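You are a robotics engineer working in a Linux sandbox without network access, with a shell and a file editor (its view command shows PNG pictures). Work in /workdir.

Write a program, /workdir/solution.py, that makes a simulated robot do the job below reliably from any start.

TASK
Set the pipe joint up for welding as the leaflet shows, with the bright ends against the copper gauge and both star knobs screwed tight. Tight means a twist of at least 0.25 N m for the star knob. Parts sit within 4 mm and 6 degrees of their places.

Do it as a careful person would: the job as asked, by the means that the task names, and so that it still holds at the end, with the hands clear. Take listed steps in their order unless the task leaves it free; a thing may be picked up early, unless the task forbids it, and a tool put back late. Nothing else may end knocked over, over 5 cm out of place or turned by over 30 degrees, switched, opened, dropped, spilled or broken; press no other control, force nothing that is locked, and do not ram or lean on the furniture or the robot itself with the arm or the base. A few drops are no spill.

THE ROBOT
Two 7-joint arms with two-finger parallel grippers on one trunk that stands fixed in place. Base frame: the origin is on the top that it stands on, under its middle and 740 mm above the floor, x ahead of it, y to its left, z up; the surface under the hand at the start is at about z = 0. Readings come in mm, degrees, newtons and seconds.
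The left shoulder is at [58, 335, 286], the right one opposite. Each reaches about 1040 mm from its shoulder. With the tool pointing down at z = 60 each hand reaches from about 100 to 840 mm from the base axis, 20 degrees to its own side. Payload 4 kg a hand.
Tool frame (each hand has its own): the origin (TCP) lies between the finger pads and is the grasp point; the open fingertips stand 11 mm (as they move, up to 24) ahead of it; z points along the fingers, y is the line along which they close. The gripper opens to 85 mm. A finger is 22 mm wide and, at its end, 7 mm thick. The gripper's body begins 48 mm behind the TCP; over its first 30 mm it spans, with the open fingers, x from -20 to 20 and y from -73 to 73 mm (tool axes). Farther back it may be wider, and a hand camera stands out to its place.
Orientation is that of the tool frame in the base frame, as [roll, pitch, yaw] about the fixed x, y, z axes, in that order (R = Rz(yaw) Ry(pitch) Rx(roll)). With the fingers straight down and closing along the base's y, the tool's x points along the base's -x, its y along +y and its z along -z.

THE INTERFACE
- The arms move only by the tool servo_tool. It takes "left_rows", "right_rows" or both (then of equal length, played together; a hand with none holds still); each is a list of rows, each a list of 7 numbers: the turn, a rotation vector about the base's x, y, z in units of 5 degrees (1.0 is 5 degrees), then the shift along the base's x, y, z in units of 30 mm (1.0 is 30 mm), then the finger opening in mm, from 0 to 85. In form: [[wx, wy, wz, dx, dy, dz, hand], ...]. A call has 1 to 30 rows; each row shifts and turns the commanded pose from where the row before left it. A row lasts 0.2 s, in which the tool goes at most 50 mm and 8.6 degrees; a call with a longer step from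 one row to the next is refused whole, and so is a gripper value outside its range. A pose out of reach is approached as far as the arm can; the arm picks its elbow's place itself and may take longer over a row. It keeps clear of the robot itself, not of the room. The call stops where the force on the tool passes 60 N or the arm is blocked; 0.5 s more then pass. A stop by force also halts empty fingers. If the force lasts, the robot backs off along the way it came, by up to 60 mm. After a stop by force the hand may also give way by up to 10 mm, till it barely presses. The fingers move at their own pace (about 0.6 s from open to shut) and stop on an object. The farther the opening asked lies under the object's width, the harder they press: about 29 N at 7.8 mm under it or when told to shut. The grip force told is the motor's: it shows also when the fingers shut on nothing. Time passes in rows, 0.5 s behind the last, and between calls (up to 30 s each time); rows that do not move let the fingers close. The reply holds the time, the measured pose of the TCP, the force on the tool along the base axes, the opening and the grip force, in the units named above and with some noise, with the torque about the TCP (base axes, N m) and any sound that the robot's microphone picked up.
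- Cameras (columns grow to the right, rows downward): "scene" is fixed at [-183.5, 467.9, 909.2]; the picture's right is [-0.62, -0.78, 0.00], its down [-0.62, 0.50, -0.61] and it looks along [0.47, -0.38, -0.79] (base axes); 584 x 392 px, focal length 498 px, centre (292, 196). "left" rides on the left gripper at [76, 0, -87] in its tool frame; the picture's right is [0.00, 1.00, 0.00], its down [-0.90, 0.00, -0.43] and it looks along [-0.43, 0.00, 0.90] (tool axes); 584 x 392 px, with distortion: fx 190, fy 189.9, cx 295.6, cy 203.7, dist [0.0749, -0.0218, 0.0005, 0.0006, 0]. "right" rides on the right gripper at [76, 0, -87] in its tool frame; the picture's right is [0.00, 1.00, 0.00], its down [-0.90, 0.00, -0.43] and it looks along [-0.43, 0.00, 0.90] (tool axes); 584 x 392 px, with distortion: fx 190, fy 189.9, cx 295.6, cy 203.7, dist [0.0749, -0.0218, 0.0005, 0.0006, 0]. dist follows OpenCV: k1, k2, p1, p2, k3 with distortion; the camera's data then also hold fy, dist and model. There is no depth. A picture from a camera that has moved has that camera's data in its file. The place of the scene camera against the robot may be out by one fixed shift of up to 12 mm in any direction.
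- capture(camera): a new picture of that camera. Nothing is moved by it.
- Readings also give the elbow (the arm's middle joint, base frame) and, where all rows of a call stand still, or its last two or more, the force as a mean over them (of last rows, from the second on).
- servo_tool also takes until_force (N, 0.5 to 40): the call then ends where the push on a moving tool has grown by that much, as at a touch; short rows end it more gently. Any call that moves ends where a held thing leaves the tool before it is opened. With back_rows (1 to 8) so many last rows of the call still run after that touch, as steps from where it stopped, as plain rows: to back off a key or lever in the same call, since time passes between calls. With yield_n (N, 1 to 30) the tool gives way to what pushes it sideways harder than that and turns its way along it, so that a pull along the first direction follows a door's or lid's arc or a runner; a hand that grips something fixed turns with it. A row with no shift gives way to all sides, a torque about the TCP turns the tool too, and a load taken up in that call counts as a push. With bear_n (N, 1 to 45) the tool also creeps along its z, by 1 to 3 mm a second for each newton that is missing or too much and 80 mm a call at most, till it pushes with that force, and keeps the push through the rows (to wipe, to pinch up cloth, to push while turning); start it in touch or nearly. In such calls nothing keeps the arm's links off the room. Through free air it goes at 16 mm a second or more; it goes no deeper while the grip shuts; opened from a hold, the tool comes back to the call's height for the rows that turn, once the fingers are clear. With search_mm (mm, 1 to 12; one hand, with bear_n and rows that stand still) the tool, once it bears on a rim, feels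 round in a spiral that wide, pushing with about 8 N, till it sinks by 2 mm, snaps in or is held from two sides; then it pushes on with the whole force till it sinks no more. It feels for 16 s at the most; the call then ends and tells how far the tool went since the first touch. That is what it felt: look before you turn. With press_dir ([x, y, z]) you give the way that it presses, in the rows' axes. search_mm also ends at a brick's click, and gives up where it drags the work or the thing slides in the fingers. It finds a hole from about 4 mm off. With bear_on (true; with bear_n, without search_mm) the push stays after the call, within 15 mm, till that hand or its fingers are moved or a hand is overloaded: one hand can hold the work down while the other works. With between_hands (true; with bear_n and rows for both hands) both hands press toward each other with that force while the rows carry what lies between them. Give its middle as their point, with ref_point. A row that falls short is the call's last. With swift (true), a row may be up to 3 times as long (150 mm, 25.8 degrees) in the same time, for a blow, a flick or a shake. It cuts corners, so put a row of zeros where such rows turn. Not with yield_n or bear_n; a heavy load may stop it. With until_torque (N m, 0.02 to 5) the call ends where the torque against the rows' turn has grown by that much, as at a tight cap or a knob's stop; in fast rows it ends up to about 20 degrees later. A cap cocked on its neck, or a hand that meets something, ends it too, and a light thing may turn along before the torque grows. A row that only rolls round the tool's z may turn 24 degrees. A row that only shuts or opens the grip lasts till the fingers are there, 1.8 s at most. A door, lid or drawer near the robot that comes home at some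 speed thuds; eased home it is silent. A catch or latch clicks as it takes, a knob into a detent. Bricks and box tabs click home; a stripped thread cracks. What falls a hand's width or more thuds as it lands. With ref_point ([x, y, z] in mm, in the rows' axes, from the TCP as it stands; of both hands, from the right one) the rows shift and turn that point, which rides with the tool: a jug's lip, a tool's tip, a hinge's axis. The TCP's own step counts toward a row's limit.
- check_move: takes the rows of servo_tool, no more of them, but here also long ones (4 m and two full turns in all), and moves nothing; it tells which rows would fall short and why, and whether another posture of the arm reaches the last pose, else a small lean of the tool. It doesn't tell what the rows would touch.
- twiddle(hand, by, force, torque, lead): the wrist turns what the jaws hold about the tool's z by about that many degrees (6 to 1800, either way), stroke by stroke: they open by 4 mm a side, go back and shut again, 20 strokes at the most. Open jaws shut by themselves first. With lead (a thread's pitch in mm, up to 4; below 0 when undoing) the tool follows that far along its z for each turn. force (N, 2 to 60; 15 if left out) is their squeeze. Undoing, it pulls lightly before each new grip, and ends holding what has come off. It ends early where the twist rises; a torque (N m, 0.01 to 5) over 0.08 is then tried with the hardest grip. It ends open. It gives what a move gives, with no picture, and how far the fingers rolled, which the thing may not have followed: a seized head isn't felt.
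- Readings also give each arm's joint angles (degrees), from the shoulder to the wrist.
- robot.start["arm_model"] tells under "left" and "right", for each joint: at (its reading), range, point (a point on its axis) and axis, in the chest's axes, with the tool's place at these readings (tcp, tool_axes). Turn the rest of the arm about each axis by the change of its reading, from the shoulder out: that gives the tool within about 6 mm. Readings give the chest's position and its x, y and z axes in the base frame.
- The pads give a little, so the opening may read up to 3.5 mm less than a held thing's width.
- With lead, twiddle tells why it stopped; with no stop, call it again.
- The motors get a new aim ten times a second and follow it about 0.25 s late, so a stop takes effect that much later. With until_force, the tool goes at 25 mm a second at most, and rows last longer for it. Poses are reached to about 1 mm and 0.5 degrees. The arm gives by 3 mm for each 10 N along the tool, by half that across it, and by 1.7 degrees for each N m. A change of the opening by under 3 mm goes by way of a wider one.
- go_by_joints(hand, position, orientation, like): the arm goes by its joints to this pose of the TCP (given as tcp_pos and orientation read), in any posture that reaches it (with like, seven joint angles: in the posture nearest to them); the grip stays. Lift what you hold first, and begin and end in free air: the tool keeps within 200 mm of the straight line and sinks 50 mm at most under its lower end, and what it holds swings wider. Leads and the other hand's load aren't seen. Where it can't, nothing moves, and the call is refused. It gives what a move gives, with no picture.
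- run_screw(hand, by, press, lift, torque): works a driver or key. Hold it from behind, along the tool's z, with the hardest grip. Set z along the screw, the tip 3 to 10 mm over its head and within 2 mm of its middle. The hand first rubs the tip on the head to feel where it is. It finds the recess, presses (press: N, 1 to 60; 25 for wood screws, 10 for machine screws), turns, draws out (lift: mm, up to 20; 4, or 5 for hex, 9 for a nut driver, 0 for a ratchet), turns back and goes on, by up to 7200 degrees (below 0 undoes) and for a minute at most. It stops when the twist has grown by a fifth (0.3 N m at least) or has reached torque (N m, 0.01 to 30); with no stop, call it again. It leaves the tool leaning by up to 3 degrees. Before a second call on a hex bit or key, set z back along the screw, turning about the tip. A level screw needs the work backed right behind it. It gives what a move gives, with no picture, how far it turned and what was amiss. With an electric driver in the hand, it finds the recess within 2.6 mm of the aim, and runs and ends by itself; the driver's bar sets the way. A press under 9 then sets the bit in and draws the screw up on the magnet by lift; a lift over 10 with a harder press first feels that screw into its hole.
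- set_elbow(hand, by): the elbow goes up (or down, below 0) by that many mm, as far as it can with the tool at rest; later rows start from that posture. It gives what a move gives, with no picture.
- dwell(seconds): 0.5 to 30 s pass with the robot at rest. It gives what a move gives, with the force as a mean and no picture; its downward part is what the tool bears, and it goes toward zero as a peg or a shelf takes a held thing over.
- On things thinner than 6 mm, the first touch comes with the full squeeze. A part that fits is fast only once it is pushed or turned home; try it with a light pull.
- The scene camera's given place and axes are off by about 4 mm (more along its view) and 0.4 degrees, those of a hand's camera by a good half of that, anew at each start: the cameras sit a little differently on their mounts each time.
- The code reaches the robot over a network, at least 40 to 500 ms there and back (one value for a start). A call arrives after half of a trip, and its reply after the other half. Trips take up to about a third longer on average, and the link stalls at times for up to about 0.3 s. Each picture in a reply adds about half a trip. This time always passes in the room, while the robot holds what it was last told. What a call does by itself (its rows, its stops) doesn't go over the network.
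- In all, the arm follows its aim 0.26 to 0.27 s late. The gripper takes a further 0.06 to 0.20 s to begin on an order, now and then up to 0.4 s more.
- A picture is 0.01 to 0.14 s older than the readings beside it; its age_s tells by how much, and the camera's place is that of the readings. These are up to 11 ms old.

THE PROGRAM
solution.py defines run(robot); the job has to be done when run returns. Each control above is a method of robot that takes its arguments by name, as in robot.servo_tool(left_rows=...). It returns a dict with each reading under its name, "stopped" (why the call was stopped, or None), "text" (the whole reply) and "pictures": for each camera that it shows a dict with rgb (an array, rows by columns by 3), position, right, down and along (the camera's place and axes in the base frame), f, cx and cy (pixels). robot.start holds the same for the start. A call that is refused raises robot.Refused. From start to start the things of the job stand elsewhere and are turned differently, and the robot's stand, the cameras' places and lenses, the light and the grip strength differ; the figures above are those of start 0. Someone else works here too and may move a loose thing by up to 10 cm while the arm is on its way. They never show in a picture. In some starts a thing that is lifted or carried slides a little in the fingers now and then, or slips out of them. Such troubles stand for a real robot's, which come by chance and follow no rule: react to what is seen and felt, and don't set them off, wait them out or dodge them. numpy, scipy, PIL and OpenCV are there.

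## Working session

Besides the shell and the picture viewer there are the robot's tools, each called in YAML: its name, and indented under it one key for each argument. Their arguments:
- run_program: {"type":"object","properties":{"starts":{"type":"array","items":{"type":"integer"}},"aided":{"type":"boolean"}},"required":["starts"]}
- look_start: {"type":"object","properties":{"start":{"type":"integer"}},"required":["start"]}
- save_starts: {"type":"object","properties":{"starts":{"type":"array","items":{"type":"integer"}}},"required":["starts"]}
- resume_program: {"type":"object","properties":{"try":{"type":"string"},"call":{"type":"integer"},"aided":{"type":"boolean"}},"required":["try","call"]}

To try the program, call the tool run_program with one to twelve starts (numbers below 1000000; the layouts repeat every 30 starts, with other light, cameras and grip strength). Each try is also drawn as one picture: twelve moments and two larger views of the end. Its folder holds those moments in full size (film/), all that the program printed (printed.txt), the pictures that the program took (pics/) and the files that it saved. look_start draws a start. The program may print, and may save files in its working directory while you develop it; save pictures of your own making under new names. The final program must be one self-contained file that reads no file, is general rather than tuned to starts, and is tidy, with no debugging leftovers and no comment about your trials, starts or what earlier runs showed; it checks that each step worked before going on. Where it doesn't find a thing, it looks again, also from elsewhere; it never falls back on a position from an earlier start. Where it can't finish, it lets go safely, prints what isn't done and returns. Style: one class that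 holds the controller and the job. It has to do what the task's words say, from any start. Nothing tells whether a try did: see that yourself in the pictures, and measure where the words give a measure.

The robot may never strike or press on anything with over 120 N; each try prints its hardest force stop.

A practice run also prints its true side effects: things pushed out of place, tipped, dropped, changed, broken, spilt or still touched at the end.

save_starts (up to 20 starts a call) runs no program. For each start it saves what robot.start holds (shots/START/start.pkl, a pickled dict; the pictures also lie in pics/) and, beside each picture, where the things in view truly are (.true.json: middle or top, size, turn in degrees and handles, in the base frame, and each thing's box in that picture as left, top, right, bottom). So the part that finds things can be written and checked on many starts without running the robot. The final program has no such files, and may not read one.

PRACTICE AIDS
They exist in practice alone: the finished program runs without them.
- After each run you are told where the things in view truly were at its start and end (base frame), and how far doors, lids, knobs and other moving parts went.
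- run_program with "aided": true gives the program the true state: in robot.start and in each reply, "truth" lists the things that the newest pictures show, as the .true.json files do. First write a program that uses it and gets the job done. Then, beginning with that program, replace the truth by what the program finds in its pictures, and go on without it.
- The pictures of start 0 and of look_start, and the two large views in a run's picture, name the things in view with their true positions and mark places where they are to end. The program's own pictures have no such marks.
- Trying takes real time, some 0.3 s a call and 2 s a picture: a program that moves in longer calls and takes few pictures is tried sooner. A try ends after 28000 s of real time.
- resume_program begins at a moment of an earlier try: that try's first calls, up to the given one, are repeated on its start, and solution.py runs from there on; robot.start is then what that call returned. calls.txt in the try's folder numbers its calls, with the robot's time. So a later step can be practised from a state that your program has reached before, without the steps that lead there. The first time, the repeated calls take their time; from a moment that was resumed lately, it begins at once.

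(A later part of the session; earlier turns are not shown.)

```bash
cd /workdir && sed -n 470,885p src/e_job.py
```

```text
            hand, hold = grasps[grasp]
            stances[step] = self.best_stance(hand, poses[pose] @ kind.twins @ holds.tools[hold], holds.widths[hold],
                                             (7,) if ends[pose] else (18, 9, 5))
            costs[step] = stances[step][0]
        (hand, hold), (_, pick, opening), put = grasps[chain[0][1]], stances[chain[0]], stances[chain[1]][1]
        in_tool = inv(holds.tools[hold])
        self.note("plan", kind.name, hand, len(chain) // 2, np.array([total] + [costs[step] for step in chain]), holds.widths[hold], opening, pick[:3, 2], put[:3, 2], len(stances))
        return SimpleNamespace(kind=kind, hand=hand, hold=in_tool, width=holds.widths[hold], depth=holds.depths[hold],
                               opening=opening, pick=pick, source=pick @ in_tool, goal=put @ in_tool,
                               final=len(chain) == 2, tries=0)

    def plan(self, part):
        """A handy move straight to a part's place, or else the best one by way of the table; None if there is none."""
        return (self.first_move(part, [], MOVE_FEE + 13)
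                or self.first_move(part, self.rests(part.kind, part.kind.rests), 90))

    def open_places(self, kind):
        """The poses in which a part of this kind is still wanted on the plate."""
        return [self.plate @ place for place in kind.places if not any(
            part.kind is kind and misplaced(kind, part.pose, self.plate @ place)[0] < 20 for part in self.placed)]

    def rests(self, kind, ups):
        """Poses in which a part can lie, with these directions up, on free patches of the table."""
        room = CELL * ndimage.distance_transform_edt(self.fine[::CELL, ::CELL] == 0)
        reach = np.array([norm(CELLS - SHOULDER[hand][:2], axis=2) for hand in HANDS])
        merit = np.minimum(room, 90) - 0.3 * (np.abs(reach - 460) - 100).clip(0).min(0) - reach.max(0) / 20
        free, poses = (room > norm(kind.corners - kind.middle, axis=1).max() + 10) & (CELLS[..., 0] > 100), []
        for _ in range(5):
            if free.any():
                spot = CELLS[free][merit[free].argmax()]
                free &= norm(CELLS - spot, axis=2) > 150
                poses += [shift(*spot) @ turn(z=yaw) @ lying(kind, up) for up in ups for yaw in range(0, 360, 30)]
        return poses

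    def aim(self, hand, goals):
        """The handiest tool pose that puts the held part, as it sits in the fingers, at one of the goals, or None."""
        load, now = self.held[hand], self.tool(hand)
        tools = (np.reshape(goals, (-1, 1, 4, 4)) @ load.kind.twins @ inv(load.hold)).reshape(-1, 4, 4)
        turns = angle_of(((tools[:, :3, :3] * now[:3, :3]).sum((1, 2)) - 1) / 2)
        tool = self.best_stance(hand, shift(z=3) @ tools, load.width, (4,),
                                turns / 15 + norm(tools[:, :2, 3] - now[:2, 3], axis=1) / 30)[1]
        return None if tool is None else shift(z=-3) @ tool

    # ------------------------------------------------------------ handling

    def still_holds(self, hand):
        width = self.held[hand].width
        return abs(self.readings[hand + "_opening"] - width + 0.5) < min(4.5, 0.5 * width)

    def check_hold(self, hand):
        if not self.still_holds(hand):
            raise RuntimeError(f"the {self.held[hand].kind.name} is not in the {hand} hand as it was")

    def approach(self, hand, part, tool, opening):
        """Brings the hand to just short of a pose at a part, and takes a last look at that."""
        standoff = tool @ shift(z=-STANDOFF)
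        self.tried.append((hand, tool))
        self.travel(hand, self.clear_above(hand, standoff))
        self.set_fingers(hand, opening)
        self.align(hand, standoff, until_force=8)
        views = screened([self.look(hand)], self.screens(middle_of(part.kind, part.pose), [part]))
        seen = fit(part.kind, part.pose, views, (3, 3, 0.2, 0.2, 0.2, 2), reaches=(6, 4, 2, 2))
        score = agreement(part.kind, seen, views * 2)
        self.note("last look", np.array(misplaced(part.kind, seen, part.pose)), round(score, 2))
        if part.doubts < 3 and (score < self.sure - 0.25 or misplaced(part.kind, seen, part.pose)[0] > 3.5):
            part.doubts += 1
            raise RuntimeError(f"the {part.kind.name} is no longer where it was")

    def pick_up(self, part, move):
        """Takes a part and lifts it. What stops the fingers goes on the map; for a shallow grip they feel their way."""
        hand = move.hand
        self.approach(hand, part, move.pick, move.opening)
        stopped = self.glide(hand, move.pick, 5, until_force=4)
        if not stopped and apart(self.tool(hand), move.pick)[0] > 1.5:
            stopped = self.glide(hand, move.pick, 2, until_force=4)
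        if apart(self.tool(hand), move.pick)[0] > 6:
            ahead = box((-13, 13), move.opening / 2 + np.array([0, 9]), fingertip(move.opening) + np.array([0, 9]))
            self.bumps += [apply(self.tool(hand) @ flip, ahead) for flip in END_FOR_END if stopped]
            self.let_go(hand, move.opening)
            raise RuntimeError(f"the fingers did not get round the {part.kind.name}: {stopped}")
        if stopped:
            self.glide(hand, self.tool(hand) @ shift(z=-1.5))
        if move.depth < 2:
            self.glide(hand, move.pick @ shift(z=3.5 - move.depth), 0.7, until_force=2)
        error = (inv(self.tool(hand)) @ move.pick)[:3, 3]
        self.set_fingers(hand, 0)
        move.hold = shift(error[0], 0, error[2]) @ move.hold
        self.held[hand] = move
        self.note("gripped", self.readings[hand + "_opening"], self.readings[hand + "_gripper_force"], error, self.readings[hand + "_ft_force"])
        if not self.still_holds(hand):
            self.let_go(hand, move.opening)
            raise RuntimeError(f"the grip on the {part.kind.name} failed")
        stopped = self.glide(hand, shift(z=24) @ self.tool(hand), 5, until_force=25)
        if stopped and self.still_holds(hand):
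            self.let_go(hand, move.opening)
            raise RuntimeError(f"the {part.kind.name} did not come up: {stopped}")
        self.loose = [other for other in self.loose if other is not part]
        self.update_map()
        self.rise(hand)

    def ways_out(self, part):
        """The level shifts that are open to a part, first those after which it can be gripped and has most room."""
        points, ways = apply(part.pose, part.kind.filling), []
        along = heading(np.linalg.eigh(np.cov(points[:, :2].T))[1][:, 1])
        headings = np.r_[along + np.arange(0, 360, 22.5), heading(self.plate[:2, 0]) + np.arange(0, 360, 90)]
        clutter = cv2.blur((self.fine - points[:, 2].min()).clip(0, 60), (121, 121))
        for direction, far in itertools.product(about(2, headings)[:, :3, 0], (30, 50, 75, 110, 150)):
            track = points + np.linspace(0, far, 11)[:, None, None] * direction
            blocked = (height_under(self.fine, track) > track[..., 2] + 4).mean(1)
            cost = 100 * (blocked.max() - blocked[0]) + height_under(clutter, track[-1]).mean() / 2 + far / 50
            if blocked.max() < blocked[0] + 0.2:
                grips = self.rough_costs(part.kind, shift(*far * direction) @ part.pose, self.margins[1])
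                ways.append((cost + min(grips.min(), 10), far * direction))
        return [way for _, way in sorted(ways, key=FIRST)]

    def stroke(self, part, way, flat):
        """The hand, and the pose of its shut fingers, from which it can shift a part that way; None if none can."""
        frame = shift(*middle_of(part.kind, part.pose)) @ turn(z=heading(way))
        points, tips = apply(inv(frame) @ part.pose, np.vstack([part.kind.filling, part.kind.corners])), []
        if flat:
            tips += list(box((0, -0.5 * points[:, 0].min()), (0,), (points[:, 2].max() + 6,)))
        for aside in (0, -6, 6, -30, 30) * (not flat):
            near, met = (points[np.abs(points[:, 1] - aside) < reach] for reach in (25, 9))
            if len(met):
                heights = np.arange(met[:, 2].min() + 3, met[:, 2].max() - 4, 4)
                tips += list(box((near[:, 0].min() - 15,), (aside,), heights))
        yaws, leans, _ = box(range(0, 360, 90), (0, -10, 10, -25, 25, -45, 45), (0,)).T
        options = []
        for hand, tip in itertools.product(HANDS, tips):
            starts = frame @ shift(*tip) @ pointing_down(yaws, leans) @ shift(z=-fingertip(0))
            options += [(cost + norm(tip[1:]) / 6, hand, start)
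                        for cost, start in zip(awkwardness(hand, starts), starts) if cost < 15]
        for _, hand, start in sorted(options, key=FIRST):
            track = [shift(*share * way) @ start for share in np.linspace(0, 1, int(norm(way) / 15) + 1)]
            if over(self.margins[0], apply(np.array(track), hand_points(0, 0)[::5])).all() and all(
                    self.crowding(hand, tool, 0, 0) < 7 for tool in track):
                return hand, start, way
        return None

    def push_clear(self, part):
        """Pushes a part that no hand can take to where one can, or at least to freer ground; a flat one is dragged."""
        flat = np.ptp(apply(part.pose, part.kind.corners)[:, 2]) < 15
        strokes = filter(None, (self.stroke(part, way, flat) for way in self.ways_out(part)))
        strokes = list(itertools.islice(strokes, 12))
        if not strokes:
            self.loose.sort(key=lambda other: other is part)
            raise RuntimeError(f"no hand can take the {part.kind.name}")
        freeing = (stroke for stroke in strokes if self.plan(part_at(part.kind, shift(*stroke[2]) @ part.pose)))
        hand, start, way = next(freeing, strokes[0])
        self.note("push", part.kind.name, hand, start[:3, 3], start[:3, 2], way, len(strokes))
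        self.approach(hand, part, start, 0)
        self.align(hand, start, 5, until_force=4)
        if flat:
            self.press(hand, 12)
        guards = {"bear_n": 12, "press_dir": DOWN.tolist()} if flat else {}
        self.glide(hand, shift(*way + 8 * unit(way) * (not flat)) @ self.tool(hand), 3, until_force=20, **guards)
        self.note("pushed", (self.tool(hand) - start)[:3, 3], self.readings[hand + "_ft_force"], self.readings["stopped"])
        part.pose = shift(*way) @ part.pose
        self.update_map()
        self.let_go(hand, 0)

    def measure_hold(self, hand):
        """Measures with both cameras how a part sits in the fingers; from more sides if it seems to have slid."""
        load, sides = self.held[hand], []
        kind, tool = load.kind, self.tool(hand)
        last, own = tool @ load.hold, SimpleNamespace(pose=tool @ CAMERA_IN_TOOL)
        for _ in range(3):
            side = self.inspect(middle_of(kind, last) - (0, 0, 15), 220, 62, [OTHER[hand]], [own] + sides)
            sides += [side] * (side is not None)
            views = screened(sides[-2:] + [self.look(hand)], self.screens(last[:3, 3], []))
            self.check_hold(hand)
            pads = tool @ shift(z=fingertip(load.width) - 8)
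            score, pose = fit_in_fingers(kind, [last, tool @ load.hold], pads, views)
            steady, last = np.less(misplaced(kind, pose, last), (5, 7)).all(), pose
            self.note("in hand", len(views), round(score, 2), middle_of(kind, inv(tool) @ pose) - middle_of(kind, load.hold), rotvec(inv(tool) @ pose @ inv(load.hold)))
            if score > 0.55 and steady:
                break
        if score < 0.38:
            raise RuntimeError(f"the {kind.name} cannot be made out in the fingers")
        load.hold = inv(tool) @ pose

    def carry(self, hand):
        """Brings the held part over its goal."""
        load = self.held[hand]
        self.travel(hand, self.clear_above(hand, load.goal @ inv(load.hold), load.kind.entry + 5))
        self.check_hold(hand)

    def insert(self, hand, home):
        """Lowers the held part from over its place until the tool is at home, feeling for the holes if need be."""
        kind = self.held[hand].kind
        self.align(hand, shift(z=max((self.tool(hand) - home)[2, 3], kind.entry + 10)) @ home)
        self.align(hand, shift(z=kind.entry + 4) @ home, 10, until_force=6)
        self.sink(hand, home[2, 3] - 3, 4)
        for force, extras in (8, {}), (8, {}), (10, {"search_mm": 4}):
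            self.press(hand, force, **extras)
            self.note("pressed", extras, self.tool(hand)[:3, 3] - home[:3, 3], self.readings[hand + "_ft_force"])
            if (self.tool(hand) - home)[2, 3] < 3.5:
                return
        raise RuntimeError(f"the {kind.name} does not go into its place")

    def lay_pipe(self, hand, home):
        """Lowers the held pipe between gauge and pin, giving way to both; the second one closes the joint up."""
        inward = self.held[hand].goal[:3, 2]
        beside = shift(*-10 * inward) @ home
        self.align(hand, shift(z=max((self.tool(hand) - home)[2, 3], PIPE.entry + 10)) @ beside)
        self.align(hand, shift(z=PIPE.entry + 4) @ beside, 10, until_force=6)
        self.align(hand, shift(z=PIPE.entry + 2) @ home, 3)
        for force in (3, 3, 3, 4, 6, 8, 10):
            self.sink(hand, home[2, 3] - 4, force)
            if (self.tool(hand) - home)[2, 3] < 3.5:
                break
            push = np.dot(self.readings[hand + "_ft_force"], inward)
            self.glide(hand, shift(*np.clip(0.3 * push, -1, 1) * inward) @ self.tool(hand))
        else:
            raise RuntimeError("the pipe does not go into its vee block")
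        closes = self.missing(PIPE, self.placed) == 1
        if closes:
            self.press(hand, 3, inward)
            self.note("closed", (self.tool(hand) - home)[:3, 3] @ inward, self.readings[hand + "_ft_force"])
        self.press(hand, 6, DOWN + closes * inward / 2)
        self.note("pressed", self.tool(hand)[:3, 3] - home[:3, 3], (self.tool(hand) - home)[:3, 3] @ inward, self.readings[hand + "_ft_force"])

    def sink(self, hand, height, force):
        """Lowers the tool toward a height until the held part touches."""
        self.check_hold(hand)
        self.glide(hand, shift(z=height - self.tool(hand)[2, 3]) @ self.tool(hand), 2, until_force=force)
        self.note("touch", round(self.tool(hand)[2, 3] - height, 1), self.readings[hand + "_ft_force"])
        self.check_hold(hand)

    def put_in_place(self, hand):
        """Sets the held part in its place and checks that it sits there."""
        load = self.held[hand]
        self.carry(hand)
        self.measure_hold(hand)
        home = self.aim(hand, self.open_places(load.kind))
        load.final = home is not None
        if load.final:
            load.goal = home @ load.hold
        if not load.final or apart(home, self.tool(hand))[1] > 25 or norm((home - self.tool(hand))[:2, 3]) > 40:
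            raise RuntimeError(f"the {load.kind.name} has slid in the fingers")
        (self.lay_pipe if load.kind is PIPE else self.insert)(hand, home)
        part = part_at(load.kind, load.goal, 1)
        self.placed.append(part)
        self.update_map()
        self.let_go(hand, load.width + 7)
        self.confirm(part)

    def sits_right(self, part, views):
        """Whether the views show a part at its place, rather than high above it or the wrong way round."""
        kind = part.kind
        clear = screened(views, self.screens(middle_of(kind, part.pose), [part]))
        starts = [shift(z=height) @ part.pose for height in (0, 8, 16)] + [part.pose @ turn(x=180)] * (kind is PIPE)
        fits = [fit(kind, start, clear, (2, 2, 2, 2, 2, 2), reaches=(6, 4, 2, 2)) for start in starts]
        scores = [agreement(kind, pose, clear) + 0.05 * (pose is fits[0]) for pose in fits]
        distance, angle = misplaced(kind, fits[np.argmax(scores)], part.pose)
        self.note("verify", kind.name, np.round(100 * np.array(scores)), middle_of(kind, fits[np.argmax(scores)]) - middle_of(kind, part.pose), round(angle, 1))
        return max(scores) > self.sure - 0.12 and distance < 4 and angle < 5

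    def confirm(self, part):
        """Checks a placed part, from further sides if need be; one that sits wrong counts as loose again."""
        views = [self.look(camera) for camera in HANDS]
        for _ in range(4):
            if self.sits_right(part, views[-2:]):
                return
            view = self.inspect(middle_of(part.kind, part.pose), 190, 45, HANDS, views[-2:])
            views += [view] * (view is not None)
        self.placed = [other for other in self.placed if other is not part]
        self.loose.insert(0, part)
        raise RuntimeError(f"the {part.kind.name} does not sit in its place")

    def set_aside(self, hand):
        """Puts the held part down on the table as planned; else wherever it can lie, or where it came from."""
        load = self.held[hand]
        if load.tries > 1:
            as_held = (self.tool(hand) @ load.hold)[2, :3]
            choices = self.rests(load.kind, load.kind.rests), [load.source], self.rests(load.kind, [as_held])
            tool = next((tool for goals in choices if (tool := self.aim(hand, goals)) is not None), None)
            if tool is None:
                raise RuntimeError(f"there is no spot for the {load.kind.name}")
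            load.goal = tool @ load.hold
        self.carry(hand)
        if self.attempt(self.measure_hold, hand) and (tool := self.aim(hand, [load.goal])) is not None:
            self.align(hand, shift(z=max((self.tool(hand) - tool)[2, 3], 20)) @ tool, until_force=8)
        self.check_hold(hand)
        self.lower(hand)

    def lower(self, hand):
        """Lowers the held part until it touches, and lets go."""
        load = self.held[hand]
        self.glide(hand, shift(z=-self.tool(hand)[2, 3]) @ self.tool(hand), 3, until_force=3)
        self.press(hand, 4)
        self.loose.insert(0, part_at(load.kind, self.tool(hand) @ load.hold, 1))
        self.update_map()
        self.let_go(hand, load.width + 7)

    def put_down(self, hand):
        """Puts the held part in its place, else aside, else down where it is; a lost one is expected under the hand."""
        load = self.held[hand]
        load.tries += 1
        if not self.still_holds(hand):
            self.set_fingers(hand, 0)
            load.width, load.final = round(self.readings[hand + "_opening"]), False
        if load.width < 2:
            self.held[hand] = None
            spot = middle_of(load.kind, self.tool(hand) @ load.hold)
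            spot[2] = np.median(height_under(self.fine, spot + circle(25, 0)).clip(max=60))
            self.loose.insert(0, part_at(load.kind, shift(*spot) @ lying(load.kind, load.kind.ups[0])))
        elif load.final and load.tries <= 5:
            self.put_in_place(hand)
        elif load.tries <= 8:
            self.set_aside(hand)
        else:
            self.lower(hand)

    def fetch(self, kind):
        """Picks up a part of a kind, or pushes one to where it can be picked up; a missing one is sought first."""
        if self.missing(kind, self.loose + self.placed) and not self.hunt([kind], []):
            self.sure, self.decoys = max(self.sure - 0.06, 0.44), []
        part = next((part for part in self.loose if part.kind is kind), None)
        if part is None:
            raise RuntimeError(f"no {kind.name} was found")
        self.locate(part)
        if any(np.less(misplaced(kind, part.pose, place), (2, 3)).all() for place in self.open_places(kind)):
            self.loose = [other for other in self.loose if other is not part]
            self.placed.append(part)
            self.update_map()
        elif (move := self.plan(part)) is None:
            self.push_clear(part)
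        else:
            self.pick_up(part, move)

    def tighten(self, knob):
        """Screws a knob that sits on its stud down until it is tight; one that jams high up is undone again."""
        width = KNOB.holds.widths[0]
        self.update_map(without=knob)
        tools = knob.pose @ shift(z=7) @ pointing_down(np.arange(0, 360, 15)) @ shift(z=-fingertip(width))
        options = [(*self.best_stance(hand, tools, width, (14,), np.abs(np.nan_to_num(posture(hand, tools)[:, 6])) / 40
                                      + norm((self.tool(hand) - knob.pose)[:3, 3]) / 200), hand) for hand in HANDS]
        _, tool, opening, hand = min(options, key=FIRST)
        if tool is None:
            raise RuntimeError("no hand can turn the star knob")
        self.tried.append((hand, tool))
        self.travel(hand, self.clear_above(hand, tool))
        self.set_fingers(hand, opening)
        self.align(hand, tool, 8, until_force=5)
        stopped, travel = None, 360 * THREAD_TRAVEL / THREAD_PITCH
        while not stopped and knob.turned < 2 * travel:
            stopped = self.command("twiddle", hand=hand, by=720, force=15, torque=KNOB_TORQUE, lead=THREAD_PITCH)
            knob.turned += 720 * (not stopped)
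            self.note("twiddle", self.tool(hand)[:3, 3] - tool[:3, 3], self.joints(hand)[6], self.readings[hand + "_opening"], self.readings["text"].split("]]")[-1].replace("\n", "; "))
        knob.tight = "torque" in (stopped or "") and knob.turned > 0.6 * travel
        if "torque" in (stopped or "") and not knob.tight:
            self.command("twiddle", hand=hand, by=-knob.turned - 720, force=30, lead=-THREAD_PITCH)
            self.press(hand, 5)
        self.update_map()
        self.let_go(hand, opening)
        if not knob.tight:
            knob.turned *= bool(stopped) and "torque" not in stopped
            self.confirm(knob)
            raise RuntimeError(f"the star knob is not tight: {stopped}")

    # ------------------------------------------------------------ the whole job

    def take_bearings(self):
        """Measures the plate, finds the parts and maps the bench."""
        self.find_plate()
        self.survey(apply(self.plate, SURVEY), 380)
        self.survey(apply(self.plate, OVER_LEAFLET), 420)
        self.calibrate()
        self.views = [view for view in self.views if view.camera != "scene"]
        self.hunt(LEAFLET_ORDER, self.views)
        self.heights[:] = UNSEEN
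        self.update_map(self.views)
        self.views, self.has_bearings = [], True

    def open_steps(self):
        """What is still to do, in the order of the leaflet: (words, action, arguments)."""
        steps = [("find the plate and the parts", self.take_bearings)] * (not self.has_bearings)
        steps += [(f"put the {load.kind.name} down", self.put_down, hand) for hand, load in self.held.items() if load]
        steps += [("tighten a star knob", self.tighten, part)
                  for part in self.placed if part.kind is KNOB and not part.tight]
        return steps + [(f"place a {kind.name}", self.fetch, kind)
                        for kind in LEAFLET_ORDER for _ in range(self.missing(kind, self.placed))]

    def attempt(self, action, *arguments):
        """Does an action; returns whether it went through."""
        try:
            action(*arguments)
            return True
        except Exception as setback:
            print("setback:", setback)
            self.note("TROUBLE", setback)
            return False

    def run(self):
        """Works through the open steps for as long as they lead on, then frees the hands and folds the arms up."""
        most, patience = 0, PATIENCE
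        while self.open_steps() and patience:
            if not self.attempt(*self.open_steps()[0][1:]):
                for hand in HANDS:
                    self.attempt(self.rise, hand)
            done = len(self.placed) + sum(part.tight for part in self.placed)
            if done > most:
                most, patience, self.sure, self.tried, self.bumps = done, PATIENCE, SURE, [], []
            patience -= 1
        for hand in HANDS:
            for _ in range(10):
                if self.held[hand] is not None:
                    self.attempt(self.put_down, hand)
            self.attempt(self.rest, hand)
        for step in self.open_steps():
            print("not done:", step[0])


def run(robot):
    PipeJointJob(robot).run()
```

```bash
cd /workdir && cat src/d_world.py && sed -n 1,272p src/b_models.py
```

```text
# ---------------------------------------------------------------- the bench as a map of heights

MAP_CORNER = np.array([-320.0, -1024.0])
CELL, VOXEL = 4, 16
CELLS = MAP_CORNER + CELL * (np.moveaxis(np.indices((320, 500)), 0, -1) + 0.5)
LEVELS = (0, 9, 18, 30, 45, 60, 80, 105, 135, 170, 210)
UNSEEN, WALL = 280, 1000


def solids_of(parts):
    return [apply(part.pose, solid) for part in parts for solid, _ in part.kind.solids]


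def floor_seen(view, plate, parts):
    """For each pixel, the height of the table, board or plate that it shows, or would but for the parts."""
    wood, table = (view.colours[colour] > 127 for colour in ("wood", "table"))
    ground = patches(cv2.dilate((wood | table).astype(np.uint8), disc(1)) > 0, 2500)
    floor = np.select([patches(table, 60) & ground, patches(wood, 150) & ground], [0, BOARD_TOP], WALL)
    fixture = [apply(plate, solid) for solid in [PLATE] + FITTINGS if plate is not None]
    covered = silhouette(view, solids_of(parts) + fixture, 2)
    foreign = cv2.morphologyEx(((floor == WALL) & ~covered).astype(np.uint8), cv2.MORPH_OPEN, disc(2)) > 0
    unknown = ((floor == WALL) & ~foreign) | covered | (view.free == 0)
    floor = floor[tuple(ndimage.distance_transform_edt(unknown, return_distances=False, return_indices=True))]
    return np.select([view.free == 0, silhouette(view, fixture[:1])], [WALL, PLATE_TOP], floor)


def carve(heights, view, plate=None, parts=()):
    """Lowers the map wherever the view sees past a height to the floor behind."""
    floor = np.pad(floor_seen(view, plate, parts), 1, constant_values=WALL)
    near = norm(CELLS - view.pose[:2, 3], axis=2) < 1.6 * view.pose[2, 3]
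    for level in LEVELS:
        open_cells = np.nonzero(near & (heights > level))
        pixels = project(view, np.c_[CELLS[open_cells], np.full(len(open_cells[0]), level)])
        column, row = np.clip(np.round(pixels).astype(int) + 1, 0, np.array(floor.shape[::-1]) - 1).T
        heights[tuple(index[floor[row, column] <= level] for index in open_cells)] = level


def bench_of(heights):
    """The cells over the table and round the robot; walls may stand anywhere else."""
    table = patches(cv2.morphologyEx((heights == 0).astype(np.uint8), cv2.MORPH_OPEN, disc(3)) > 0, 400)
    robot = np.vstack([circle(135, 0, *SHOULDER[hand][:2]) for hand in HANDS] + [circle(200, 0)])
    corners = np.vstack([np.argwhere(table), (robot[:, :2] - MAP_CORNER) / CELL]).astype(np.int32)
    return cv2.fillConvexPoly(np.zeros(heights.shape, np.uint8), cv2.convexHull(corners[:, ::-1].copy()), 1) > 0


def relief(heights, solids):
    """A map of heights by the millimetre, with the walls and these convex solids on it."""
    fine = np.where(bench_of(heights), heights, WALL).astype(np.float32).repeat(CELL, 0).repeat(CELL, 1)
    for solid in solids:
        low, high = np.clip([solid.min(0)[:2], solid.max(0)[:2] + 1] - MAP_CORNER, 0, fine.shape).astype(int)
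        window = np.s_[low[0]:high[0], low[1]:high[1]]
        planes = ConvexHull(solid).equations
        rise = np.where(np.abs(planes[:, 2]) < 1e-4, 1e-4, planes[:, 2])
        z = -((np.moveaxis(np.mgrid[window], 0, -1) + MAP_CORNER + 0.5) @ planes[:, :2].T + planes[:, 3]) / rise
        top, bottom = z[..., rise > 0].min(-1), z[..., rise < 0].max(-1)
        fine[window] = np.maximum(fine[window], np.where(top >= bottom, top, 0))
    return fine


def height_under(fine, points):
    cells = np.clip((points[..., :2] - MAP_CORNER).astype(int), 0, np.array(fine.shape) - 1)
    return fine[cells[..., 0], cells[..., 1]]


def over(fine, points):
    """Whether all the points of a set, or of each of many sets, are clear of the map."""
    return (points[..., 2] > height_under(fine, points) + 1.5).all(-1)


def distance_field(fine):
    """For each voxel over the bench, how far the nearest thing is."""
    coarse = fine.reshape(fine.shape[0] // VOXEL, VOXEL, -1, VOXEL).max((1, 3))
    return VOXEL * (ndimage.distance_transform_edt(coarse[..., None] < VOXEL * np.arange(60)) - 0.5)


def room_around(field, balls):
    """The least gap between one or many sets of balls and the things on the bench."""
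    voxels = np.moveaxis((balls[0] - np.r_[MAP_CORNER, 0]) / VOXEL - 0.5, -1, 0)
    return (ndimage.map_coordinates(field, voxels, order=1, mode="nearest") - balls[1]).min(-1)


# ---------------------------------------------------------------- the robot

UPPER_ARM, FOREARM, WRIST_TO_TCP = 420.8, 314.4, 309.4
SHOULDER = {hand: np.array([60.0, 330.0 * SIDE[hand], 286.0]) for hand in HANDS}
JOINT_LIMITS = np.array([165, 115, 175, 142, 160, 113, 155])
FOLDED = np.array([0, -8, 0, 58, 0, 112, 0.0])
STANDS = [lathe([(48, 0), (48, 330)], *SHOULDER[hand][:2], count=16) for hand in HANDS] + [
    lathe([(35, 0), (35, 1000)], count=16), lathe([(52, 0), (52, 105)], count=16), box((-90, 78), (-30, 30), (95, 130))]
CAMERA_IN_TOOL = shift(76, 0, -87) @ turn(y=-25.5) @ turn(z=90)


def fingertip(opening):
    """How far the fingertips stand ahead of the TCP; they swing forward as they close."""
    return np.sqrt(57.15 ** 2 - (opening / 2 - 4.9) ** 2) - 32.4


def hand_solids(opening):
    """The hand as convex solids in the tool frame: five to a finger, two of its body, its camera and the wrist."""
    y, z = opening / 2, fingertip(opening)
    finger = [prism(11, [(y, z), (y + 7, z), (y + 7, z - 40), (y, z - 40)]),
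              prism(10.5, [(y + 7, z - 7), (y + 13, z - 10), (y + 14, z - 40), (y + 7, z - 40)]),
              prism(14, [(y, z - 38), (y + 14, z - 35), (y + 31, z - 47), (y + 31, z - 58), (y, z - 52)]),
              prism(14, [(y + 31, z - 50), (y + 15, z - 55), (45, -100), (72, -95)]),
              prism(20, [(y, z - 42), (y + 15, z - 42), (24, -85), (4, -85)])]
    return finger + [solid * (1, -1, 1) for solid in finger] + [
        lathe([(28, -66), (44, -80), (46, -200)], count=8), box((-20, 20), (-32, 32), (-50, -80)),
        box((30, 95), (-18, 18), (-72, -125)), box((0, 80), (-48, 48), (-140, -180))]


@functools.lru_cache(maxsize=None)
def hand_points(width, opening):
    """Points all over the hand as it closes from an opening to a width."""
    wide, narrow = hand_solids(opening), hand_solids(width)
    return np.vstack([fill(solid, 6) for solid in wide[:10] + narrow[:1] + narrow[5:6]]
                     + [fill(solid, 16) for solid in wide[10:]])


def arm_frames(hand, joints):
    """The poses of elbow, wrist and tool for one or many sets of joint angles."""
    angles, spin = np.moveaxis(joints, -1, 0), SIDE[hand]
    frames = [shift(*SHOULDER[hand]) @ about(2, -spin * angles[0])]
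    for bend, twist, length in zip(angles[1::2], angles[2::2], (UPPER_ARM, FOREARM, WRIST_TO_TCP)):
        frames.append(frames[-1] @ about(1, bend) @ about(2, spin * twist) @ shift(z=length))
    return frames[1], frames[2], frames[3] @ turn(z=180)


def posture(hand, tools):
    """The joint angles that reach one or many tool poses with the elbow straight up; NaN where none do."""
    reach, spin = tools[..., :3, 3] - WRIST_TO_TCP * tools[..., :3, 2] - SHOULDER[hand], SIDE[hand]
    length, azimuth = norm(reach, axis=-1), heading(reach)
    elbow = angle_of((length ** 2 - UPPER_ARM ** 2 - FOREARM ** 2) / (2 * UPPER_ARM * FOREARM))
    shoulder = angle_of(reach[..., 2] / length) - angle_of(
        (length ** 2 + UPPER_ARM ** 2 - FOREARM ** 2) / (2 * length * UPPER_ARM))
    wrist = about(1, -shoulder - elbow) @ about(2, -azimuth) @ tools @ turn(z=180)
    bend = angle_of(wrist[..., 2, 2])
    joints = np.stack([-spin * azimuth, shoulder, 0 * bend, elbow, spin * heading(wrist[..., :2, 2]),
                       bend, spin * heading(wrist[..., 2, :2] * (-1, 1))], -1)
    valid = (elbow > 20) & (bend > 12) & (norm(reach[..., :2], axis=-1) > 120) & (np.abs(joints) < JOINT_LIMITS).all(-1)
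    return np.where(valid[..., None], joints, np.nan)


def strain(joints):
    """A cost that grows as a posture nears the ends of the joints or a stretched elbow or wrist."""
    base, _, _, elbow, roll, bend, spin = np.abs(np.moveaxis(joints, -1, 0))
    over = np.array([spin - 100, roll - 80, 3 * (elbow - 132), 1.5 * (45 - elbow), 2 * (25 - bend), base - 90])
    return np.where(np.isnan(base), np.inf, ((over.clip(0) / 30) ** 2).sum(0))


def awkwardness(hand, tools):
    """A cost of tool poses that grows as they lean and as they strain the arm; endless out of reach."""
    lean, roll = angle_of(-tools[..., 2, 2]), 90 - angle_of(tools[..., 2, 1])
    cost = (lean / 35) ** 2 + (roll / 20) ** 2 + ((lean - 65).clip(0) / 10) ** 2
    return np.where(lean < 93, cost + strain(posture(hand, tools)), np.inf)


def arm_balls(hand, joints):
    """The arm as balls, for one or many postures: their centres and radii. The last six make up the hand."""
    elbow, wrist, tool = arm_frames(hand, joints)
    centres = [apply(elbow, np.linspace((0, 0, -UPPER_ARM), (0, 0, 0), 8)),
               apply(wrist, np.linspace((0, 0, -FOREARM), (0, 0, 0), 7)[1:]),
               apply(tool, [(0, 0, -266), (0, 0, -223), (0, 0, -180), (0, 0, -5), (0, 38, -65), (0, -38, -65),
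                            (0, 0, -125), (70, 0, -95), (35, 0, -160)])]
    return np.concatenate(centres, -2), np.r_[np.full(17, 55.0), 45, 40, 40, 48, 32, 55]


def gap_between(first, second):
    """The least gap between one or many sets of balls and another set."""
    distance = norm(first[0][..., None, :] - second[0], axis=-1)
    return (distance - first[1][:, None] - second[1]).min((-1, -2))


def waypoints(hand, start, goal):
    """Postures by which an arm may travel: its start, its goal, both lifted, and others high over the bench."""
    ends = np.array([start, goal])
    lifted = [posture(hand, shift(z=height) @ arm_frames(hand, ends)[2]) for height in (70, 150)]
    shapes = [FOLDED] + [posture(hand, shift(*SHOULDER[hand][:2]) @ shift(out, 0, height) @ pointing_down(90))
                         for out, height in ((280, 450), (340, 360), (460, 280), (460, 420), (600, 260))]
    others = [np.r_[base, shape[1:6], spin]
              for base, shape, spin in itertools.product([*ends[:, 0], *range(-90, 121, 30)], shapes, ends[:, 6])]
    postures = np.vstack([ends, *lifted, others])
    return postures[np.isfinite(postures[:, 1])]


# ---------------------------------------------------------------- the fixture and its parts

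PLATE_TOP = 30.0
BOARD_TOP = 9.0
HOLDER_TOP = 23.0
PLATE = box((-75, 105), (-150, 150), (-PLATE_TOP, 0))
HOLES = box((-50, 0, 50), range(-125, 126, 50), (0,))
HOLE_RADIUS = 8.0
FITTINGS = [box((-20, 20), (-6, 6), (0, 14))] + [
    lathe([(radius, 0), (radius, top)], x, y)
    for y in (-50, 50) for radius, x, top in ((4, 45, 90), (11, 85, 60), (4, 85, 75))]
THREAD_PITCH = 1.25
THREAD_TRAVEL = 7.8
KNOB_TORQUE = 0.4


def ring_mark(bright, dark, facing):
    """A round edge on a part's surface: a circle on its bright side, one on its dark side."""
    return SimpleNamespace(points=(bright + dark) / 2, inward=bright - dark,
                           facing=np.broadcast_to(np.array(facing, float), bright.shape))


def peg(x=0.0):
    return lathe([(6, -16), (7.5, -14.5), (7.5, 0)], x)


def holds_of(grips, points):
    """The ways to hold a part made of these points: costs, widths, the tool in its frame, the corners of the hand."""
    options = []
    for frame, width, depth, cost in grips:
        solids = hand_solids(width + 8)
        palm = [ConvexHull(solid).equations for solid in solids[2:5] + solids[7:]]
        for lean, flip, less in itertools.product(range(-180, 180, 15), (0, 180), (0, 4, 8)):
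            tool = frame @ turn(y=lean) @ pointing_down(flip) @ shift(z=depth - less - fingertip(width))
            local = apply(inv(tool), points)
            if all((local @ planes[:, :3].T + planes[:, 3]).max(1).min() > 2 for planes in palm):
                options.append((cost + (less / 4) ** 2, width, depth - less, tool, np.vstack(hand_solids(width))))
    return SimpleNamespace(**dict(zip(("costs", "widths", "depths", "tools", "corners"), map(np.array, zip(*options)))))


def leans_of(ups, twins):
    """Directions of a part's frame, spread evenly and unlike these, that may point up when it leans on something."""
    chosen = list(ups)
    for up in unit(box(*[(0, -1, 1, -2.5, 2.5)] * 3)[1:]):
        if (twins[:, :3, :3] @ up @ np.transpose(chosen)).max() < 0.96:
            chosen.append(up)
    return chosen[len(ups):]


def make_kind(name, solids, grips, rests, falls, twins, places, entry, marks=(), tells=(), is_round=False):
    """One kind of part.

    solids: (convex solid, colour) pairs. grips: (frame whose y axis joins the pads, width, depth of the
    fingertips, cost). rests: the directions of its own frame that may point up when it is put down; falls: those
    that can do so besides. twins: the turns that leave it alike. places: where it belongs on the plate. entry: how
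    far it sinks into its place. tells: (points, colour) of patches, besides its body, by which it can be spotted.
    """
    colour, twins, ups = solids[0][1], np.array(twins), unit(np.array(rests + falls, float))
    body = [solid for solid, each in solids if each == colour]
    filling, middle = np.vstack([fill(solid[::1 + 3 * is_round], 9) for solid in body]), centre(np.vstack(body))
    corners = np.vstack([solid for solid, _ in solids])
    return SimpleNamespace(
        name=name, solids=solids, colour=colour, marks=marks, tells=[(filling, colour.replace("grey", "iron")), *tells],
        corners=corners, bounds=box(*zip(corners.min(0), corners.max(0))), filling=filling, middle=middle,
        is_round=is_round, twins=twins, holds=holds_of(grips, np.vstack([filling, corners])),
        rests=np.array(rests, float), ups=ups, leans=leans_of(ups, twins), places=places, entry=entry)


ALL_ROUND = about(2, np.arange(0, 360, 15))
END_FOR_END = [np.eye(4), turn(z=180)]

VEE = make_kind(
    "vee block",
    [(prism(35, [(0, 0), (25 * s, 0), (25 * s, 30), (21 * s, 30), (0, 9)]), "gold") for s in (1, -1)]
    + [(peg(x), "grey") for x in (-25, 25)],
    grips=[(shift(x, 0, 17), 50, 10, (x / 18) ** 2) for x in (0, 9, 17, 23)]
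    + [(shift(0, 14, 14) @ turn(z=90), 70, 9, 1.6)],
    rests=[(0, 0, 1), (0, 1, 0), (1, 0, 0)], falls=[(0, 0.64, 0.77), (0, 0, -1)], twins=END_FOR_END,
    places=[shift(y=y) @ turn(z=90) for y in (50, -50)], entry=16)
PIN = make_kind(
    "stop pin", [(lathe([(12, 0), (12, 39), (8.3, 46)]), "red"), (peg(), "grey")],
    grips=[(shift(z=26), 24, 8, 0), (shift(z=33), 24, 7, 1.5), (shift(z=12), 24, 7, 1.5),
           (shift(z=15) @ turn(x=90), 62, 8, 3), (shift(x=6, z=15) @ turn(x=90), 62, 8, 6)],
    rests=[(1, 0, 0)], falls=[(0, 0, 1), (0, 0, -1)], twins=ALL_ROUND,
    places=[shift(y=y) for y in (125, -125)], entry=16, is_round=True)
GAUGE = make_kind(
    "gauge", [(box((-15, 15), (-1.5, 1.5), (0, 95)), "copper")],
    grips=[(shift(z=82), 3, 11, 0), (shift(z=82) @ turn(z=90), 30, 11, 1)]
    + [(shift(z=z) @ turn(z=90), 30, -3.5, cost) for z, cost in ((74, 5), (86, 8), (55, 8))],
    rests=[(0, 1, 0)], falls=[(0, 0, 1), (1, 0, 0)],
    twins=END_FOR_END + [shift(z=95) @ turn(x=180), shift(z=95) @ turn(y=180)],
    places=[np.eye(4)], entry=14)
PIPE = make_kind(
    "pipe", [(lathe([(21, -55), (21, 53), (18.5, 55)]), "grey")],
    marks=[ring_mark(circle(21, 37.5), circle(21, 36.5), circle(1, 0))],
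    tells=[(lathe([(21, 37), (10, 46), (21, 55)], count=16), "silver")],
    grips=[(shift(z=z), 42, 7, (z / 18) ** 2) for z in (0, -8, -15, -22, -40, 22, 40)],
    rests=[(1, 0, 0)], falls=[(0, 0, 1), (0, 0, -1)], twins=ALL_ROUND,
    places=[shift(0, 56.5 * s, 39.2) @ turn(x=90 * s) for s in (1, -1)], entry=31, is_round=True)
STRAP = make_kind(
    "clamp strap", [(box((-56, 56), (-12, 12), (0, 12)), "blue")],
    marks=[ring_mark(circle(5.3, z, x), circle(4.3, z, x), (0, 0, z - 6)) for x in (4, 44) for z in (0, 12)],
    grips=[(shift(x, 0, 6), 24, 8, (x / 18) ** 2) for x in (-4, -30, 24)] + [(shift(-4, 0, 6) @ turn(x=90), 12, 8, 1)],
    rests=[(0, 0, 1)], falls=[(0, 1, 0)], twins=[np.eye(4), shift(z=12) @ turn(x=180)],
    places=[shift(41, y, 61) for y in (50, -50)], entry=30)
KNOB = make_kind(
    "star knob", [(lathe([(17.5, 6), (18.7, 8), (18.7, 20), (17.5, 22)]), "grey"), (lathe([(9, 0), (9, 6)]), "grey")],
    marks=[ring_mark(circle(a, z), circle(b, z), (0, 0, z - 11)) for a, b in ((4.4, 3.4), (5.4, 6.4)) for z in (0, 22)],
    tells=[(circle(5.8, z), "gold") for z in (0, 22)],
    grips=[(shift(z=14), 38, 8, 0), (shift(z=9), 38, 8, 3)],
    rests=[(0, 0, 1), (1, 0, 0)], falls=[(0.57, 0, 0.82), (0, 0, -1)], twins=ALL_ROUND,
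    places=[shift(45, y, 80.5) for y in (50, -50)], entry=9, is_round=True)
LEAFLET_ORDER = (VEE, PIN, GAUGE, PIPE, STRAP, KNOB)


def part_at(kind, pose, score=0.0):
    return SimpleNamespace(kind=kind, pose=pose, score=score, views=[], doubts=0, turned=0, tight=False)


def middle_of(kind, pose):
    return apply(pose, kind.middle)


def lying(kind, up):
    """A part's pose with this direction of its frame up, on the ground and with its middle over the origin."""
    pose = raising(up) @ shift(*-kind.middle)
    return shift(z=-apply(pose, kind.corners)[:, 2].min()) @ pose


def levelled(kind, pose):
    """The pose with the roll that pictures do not show taken out: that of a round part, or of a gauge lying flat."""
    if kind is GAUGE and abs(pose[2, 0]) < 0.22 * abs(pose[2, 1]) > 0.2:
        return pose @ turn(z=-np.degrees(np.arctan(pose[2, 0] / pose[2, 1])))
    return pose @ turn(z=heading(pose[2, :2])) if kind.is_round else pose


def misplaced(kind, pose, goal):
    """How far, in mm and degrees, a part is from a goal, allowing for its symmetry."""
    distance = norm(middle_of(kind, pose) - middle_of(kind, goal))
    if kind.is_round:
        return distance, angle_of(pose[:3, 2] @ goal[:3, 2])
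    return distance, min(apart(pose @ twin, goal)[1] for twin in kind.twins)


def overlap(first, second):
    """Whether two parts of one colour would fill the same space."""
    close = cdist(*(apply(part.pose, part.kind.filling) for part in (first, second))) < 6
    between = middle_of(first.kind, first.pose) - middle_of(second.kind, second.pose)
    return first.kind.colour == second.kind.colour and (
        max(close.any(0).mean(), close.any(1).mean()) > 0.25 or norm(between) < 18)


def cheapest_chain(costs, fees, ends):
    """The cheapest way to take a part from pose 0 to one of the ends, by one grasp or by several in turn.

    costs[pose, grasp] is what a grasp costs at a pose, fees[grasp] what it costs in itself. Returns the sum
    and the (pose, grasp) pairs of picking up and putting down.
    """
    value = np.where(ends, 0, np.inf)
    for _ in range(4):
        value = np.minimum(value, (costs + fees + (costs + value[:, None]).min(0)).min(1))
    onward, chain, pose = costs + value[:, None], [], 0
    while 0 < value[pose] < np.inf:
        grasp = (costs[pose] + fees + onward.min(0)).argmin()
        chain += [(pose, grasp), (onward[:, grasp].argmin(), grasp)]
        pose = chain[-1][0]
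    return value[0], chain
```

```bash
cd /workdir && grep -h -A0 "pushed" runs/*/log.txt | head -60; echo; grep -l "pushed" runs/*/log.txt; grep -h " push " runs/*/log.txt | head -60
```

```text
[532 v56 c239] pushed [61.5  1.4 -0.4] [0.2, -0.5, -0.2] None
--
[696 v82 c353] pushed [-54.9  12.8  -3.9] [0.8, -0.2, 5.3] None
--
[433 v46 c218] pushed [ 41.5 -41.8  -0.1] [-1.0, 0.5, -0.6] None
--
[562 v55 c262] pushed [-35.2 -14.7  -0.9] [-0.4, -0.3, 0.2] None
--
[688 v63 c314] pushed [-33.7  12.9   0.6] [3.6, 0.2, 0.4] None
--
[743 v66 c340] pushed [30.8  0.7 -8.2] [0.4, -0.5, -0.9] None
--
[798 v69 c364] pushed [-2.9 84.2 -0.2] [0.3, 0.7, -0.3] None
--
[846 v73 c387] pushed [ 3.  28.9 -8.7] [-0.1, -2.7, 5.0] None
--
[908 v76 c414] pushed [ -2.1 -28.   -9. ] [0.1, 1.8, 5.6] None
--
[967 v79 c436] pushed [-0.  28.2 -9. ] [-1.0, -1.8, 5.7] None
--
[1016 v82 c459] pushed [ -1.6 -28.9 -11.3] [-0.3, 1.9, 4.8] None
--
[1056 v85 c479] pushed [ 13.   26.9 -10.1] [-2.5, -1.5, 5.8] None
--
[1129 v88 c508] pushed [-0.2 75.5 -7.5] [0.4, -1.8, 5.4] None
--
[771 v91 c423] pushed [-8.6 34.6  0.1] [2.3, -2.8, -0.7] None
--
[816 v94 c445] pushed [  0.2 -39.1  -1.8] [-0.4, 0.5, 0.8] None
--
[860 v97 c467] pushed [-1.4 37.9 -0.8] [0.3, -0.6, 0.5] None
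--
[910 v100 c495] pushed [-12.9  32.4  -0.1] [2.8, -1.9, 0.3] None
--
[951 v103 c516] pushed [-13.8  34.8   0.1] [3.1, -1.5, 0.3] None
--
[983 v106 c535] pushed [-0.6 37.2  1.3] [0.7, -0.4, 0.4] None
--
[1019 v109 c554] pushed [-0.3 38.3  1. ] [-0.3, -1.5, 4.3] None
--
[1050 v112 c573] pushed [-0.4 36.3  1.2] [0.3, -1.5, 5.5] None
--
[1118 v119 c609] pushed [-1.8 36.3 -1.2] [-0.3, 1.2, 0.3] None
--
[1166 v124 c635] pushed [ 0.3 58.1 -0.4] [-0.8, -1.3, 0.9] None
--
[781 v4 c16] pushed [  33.7 -101.6   -7.6] [-3.1, 3.4, 14.1] None
--
[833 v43 c136] pushed [13.2 31.5 -0. ] [-0.9, -6.6, -0.4] None
--
[678 v70 c311] pushed [37.3  3.9  0.8] [-0.5, -1.0, -0.3] None
--
[820 v89 c417] pushed [36.3 11.6 -0.5] [0.0, -1.5, 0.3] None
--
[874 v92 c437] pushed [38.3 12.4 -0.6] [-0.6, 0.1, 0.1] None
--
[933 v95 c458] pushed [15.7 32.6 -0.1] [-0.1, -0.1, -0.4] None
--
[993 v98 c481] pushed [15.5 33.9  0.3] [-0.3, 0.1, -1.1] None
--

runs/013_start28/log.txt
runs/013_start39/log.txt
runs/013_start40/log.txt
runs/018_start25/log.txt
runs/018_start27/log.txt
runs/023_start27/log.txt
runs/024_start25/log.txt
runs/028_start60/log.txt
runs/028_start61/log.txt
runs/029_start68/log.txt
runs/030_start60/log.txt
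[500 v55 c225] push stop pin right [384.2 228.1  38.7] [-0. -0. -1.] [ 1. -0.  0.]
[667 v81 c340] push gauge left [ 309.1 -352.7   33. ] [-0.1 -0.4 -0.9] [-1.   0.2  0. ]
[407 v45 c206] push stop pin left [571.7 276.9  35.4] [ 0. -0. -1.] [ 0.7 -0.7  0. ]
[539 v54 c250] push gauge left [420.6  26.   74.5] [-0. -0. -1.] [-27.7 -11.5   0. ]
[646 v62 c299] push gauge right [451.7 -43.8  56.2] [ 0.  0. -1.] [-28.1  10.6   0. ]
[711 v65 c325] push gauge right [386.8  -6.8  63.5] [ 0.  -0.4 -0.9] [30.   0.9  0. ]
[757 v68 c349] push gauge left [449.1 -84.2  29.8] [-0.  0. -1.] [-3.5 74.9  0. ]
[819 v72 c375] push gauge right [438.8 -12.4  35.6] [ 0.  0. -1.] [ 1.8 29.9  0. ]
[871 v75 c399] push gauge right [442.   15.4  36. ] [ 0.  0. -1.] [ -1.9 -29.9   0. ]
[939 v78 c424] push gauge left [440.2 -11.2  35.8] [-0.  0. -1.] [-0. 30.  0.]
[994 v81 c447] push gauge right [441.   16.1  38.1] [ 0.  0. -1.] [ -2.1 -29.9   0. ]
[1034 v84 c469] push gauge right [440.1  -6.9  36.8] [ 0.  0. -1.] [13.  27.1  0. ]
[1086 v87 c492] push gauge right [451.3  17.7  34.2] [-0.  0. -1.] [-0. 75.  0.]
[758 v90 c415] push clamp strap right [ 531.7 -389.5   30.7] [-0. -0. -1.] [-8.6 28.7  0. ]
[787 v93 c432] push clamp strap left [ 497.4 -245.8   28.6] [ 0.4  0.  -0.9] [  0. -30.   0.]
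[842 v96 c458] push clamp strap right [ 522.7 -423.8   28.6] [-0.4 -0.  -0.9] [-0.9 30.   0. ]
[890 v99 c484] push clamp strap right [ 529.8 -384.5   31.1] [-0. -0. -1.] [-11.5  27.7   0. ]
[929 v102 c505] push clamp strap right [ 522.4 -375.    29.9] [-0. -0. -1.] [-11.7  27.6   0. ]
[967 v105 c525] push clamp strap right [ 493.9 -375.1   28.6] [-0.   0.4 -0.9] [-1.1 30.   0. ]
[996 v108 c542] push clamp strap right [ 493.7 -345.    28.8] [-0.   0.4 -0.9] [-1.4 30.   0. ]
[1034 v111 c563] push clamp strap right [ 488.1 -314.8   28.6] [-0.   0.4 -0.9] [-0. 30.  0.]
[1089 v118 c594] push clamp strap left [ 477.2 -276.3   28.5] [ 0.4  0.  -0.9] [-0. 30.  0.]
[1146 v123 c625] push clamp strap right [ 477.6 -253.3   31.9] [ 0.   0.4 -0.9] [ 0.2 50.   0. ]
[758 v3 c4] push clamp strap right [ 519.  -348.3   43.3] [-0. -0. -1.] [  31.5 -105.4    0. ] 12
[772 v39 c110] push gauge left [384.4  18.1  69.8] [-0.   0.2 -1. ] [  1. -30.   0.] 12
[809 v42 c125] push gauge left [368.3 -22.3  73.8] [-0.1 -0.2 -1. ] [11.5 27.7  0. ] 12
[657 v69 c300] push gauge left [466.  345.3  42.7] [ 0. -0. -1.] [29.8  3.7  0. ] 12
[786 v88 c406] push clamp strap left [323.4 -66.8 112.6] [-0.1  0.2 -1. ] [28.1 10.4  0. ] 6
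[832 v91 c425] push clamp strap right [323.3 -66.4 112.6] [-0.1  0.2 -1. ] [28.3 10.1  0. ] 3
[890 v94 c445] push clamp strap left [321.1 -98.1 113.2] [-0.1 -0.2 -1. ] [12.8 27.2  0. ] 3
[951 v97 c468] push clamp strap right [321.6 -98.4 112.9] [-0.1 -0.2 -1. ] [12.7 27.2  0. ] 3
[1351 v127 c593] push clamp strap left [323.1 -76.4 111.4] [-0.3 -0.3 -0.9] [37.  33.6  0. ] 2
[1484 v137 c632] push clamp strap right [323.3 -76.6 111.6] [-0.3 -0.3 -0.9] [22.1 20.2  0. ] 5
[1541 v140 c655] push clamp strap left [319.1 -86.  116.3] [-0.1  0.1 -1. ] [54.3 51.7  0. ] 7
[1941 v190 c793] push clamp strap left [321.4 -99.  113.8] [-0.1 -0.2 -1. ] [31.6 68.   0. ] 3
[542 v16 c81] push stop pin right [ 211.4 -379.5   42. ] [-0.4  0.  -0.9] [149.5 -11.9   0. ] 12
[663 v26 c137] push stop pin right [ 331.5 -461.7   51.8] [-0.   0.2 -1. ] [-14.2  47.9   0. ] 12
[790 v43 c190] push stop pin right [  51.2 -474.5   27.4] [-0.7  0.2 -0.7] [-28.9   7.9   0. ] 1
[835 v46 c205] push stop pin right [  51.7 -475.    27. ] [-0.7  0.2 -0.7] [-29.    7.7   0. ] 1
[650 v4 c5] push gauge left [466.5 352.2  42.3] [ 0. -0. -1.] [30.   0.1  0. ] 12
```

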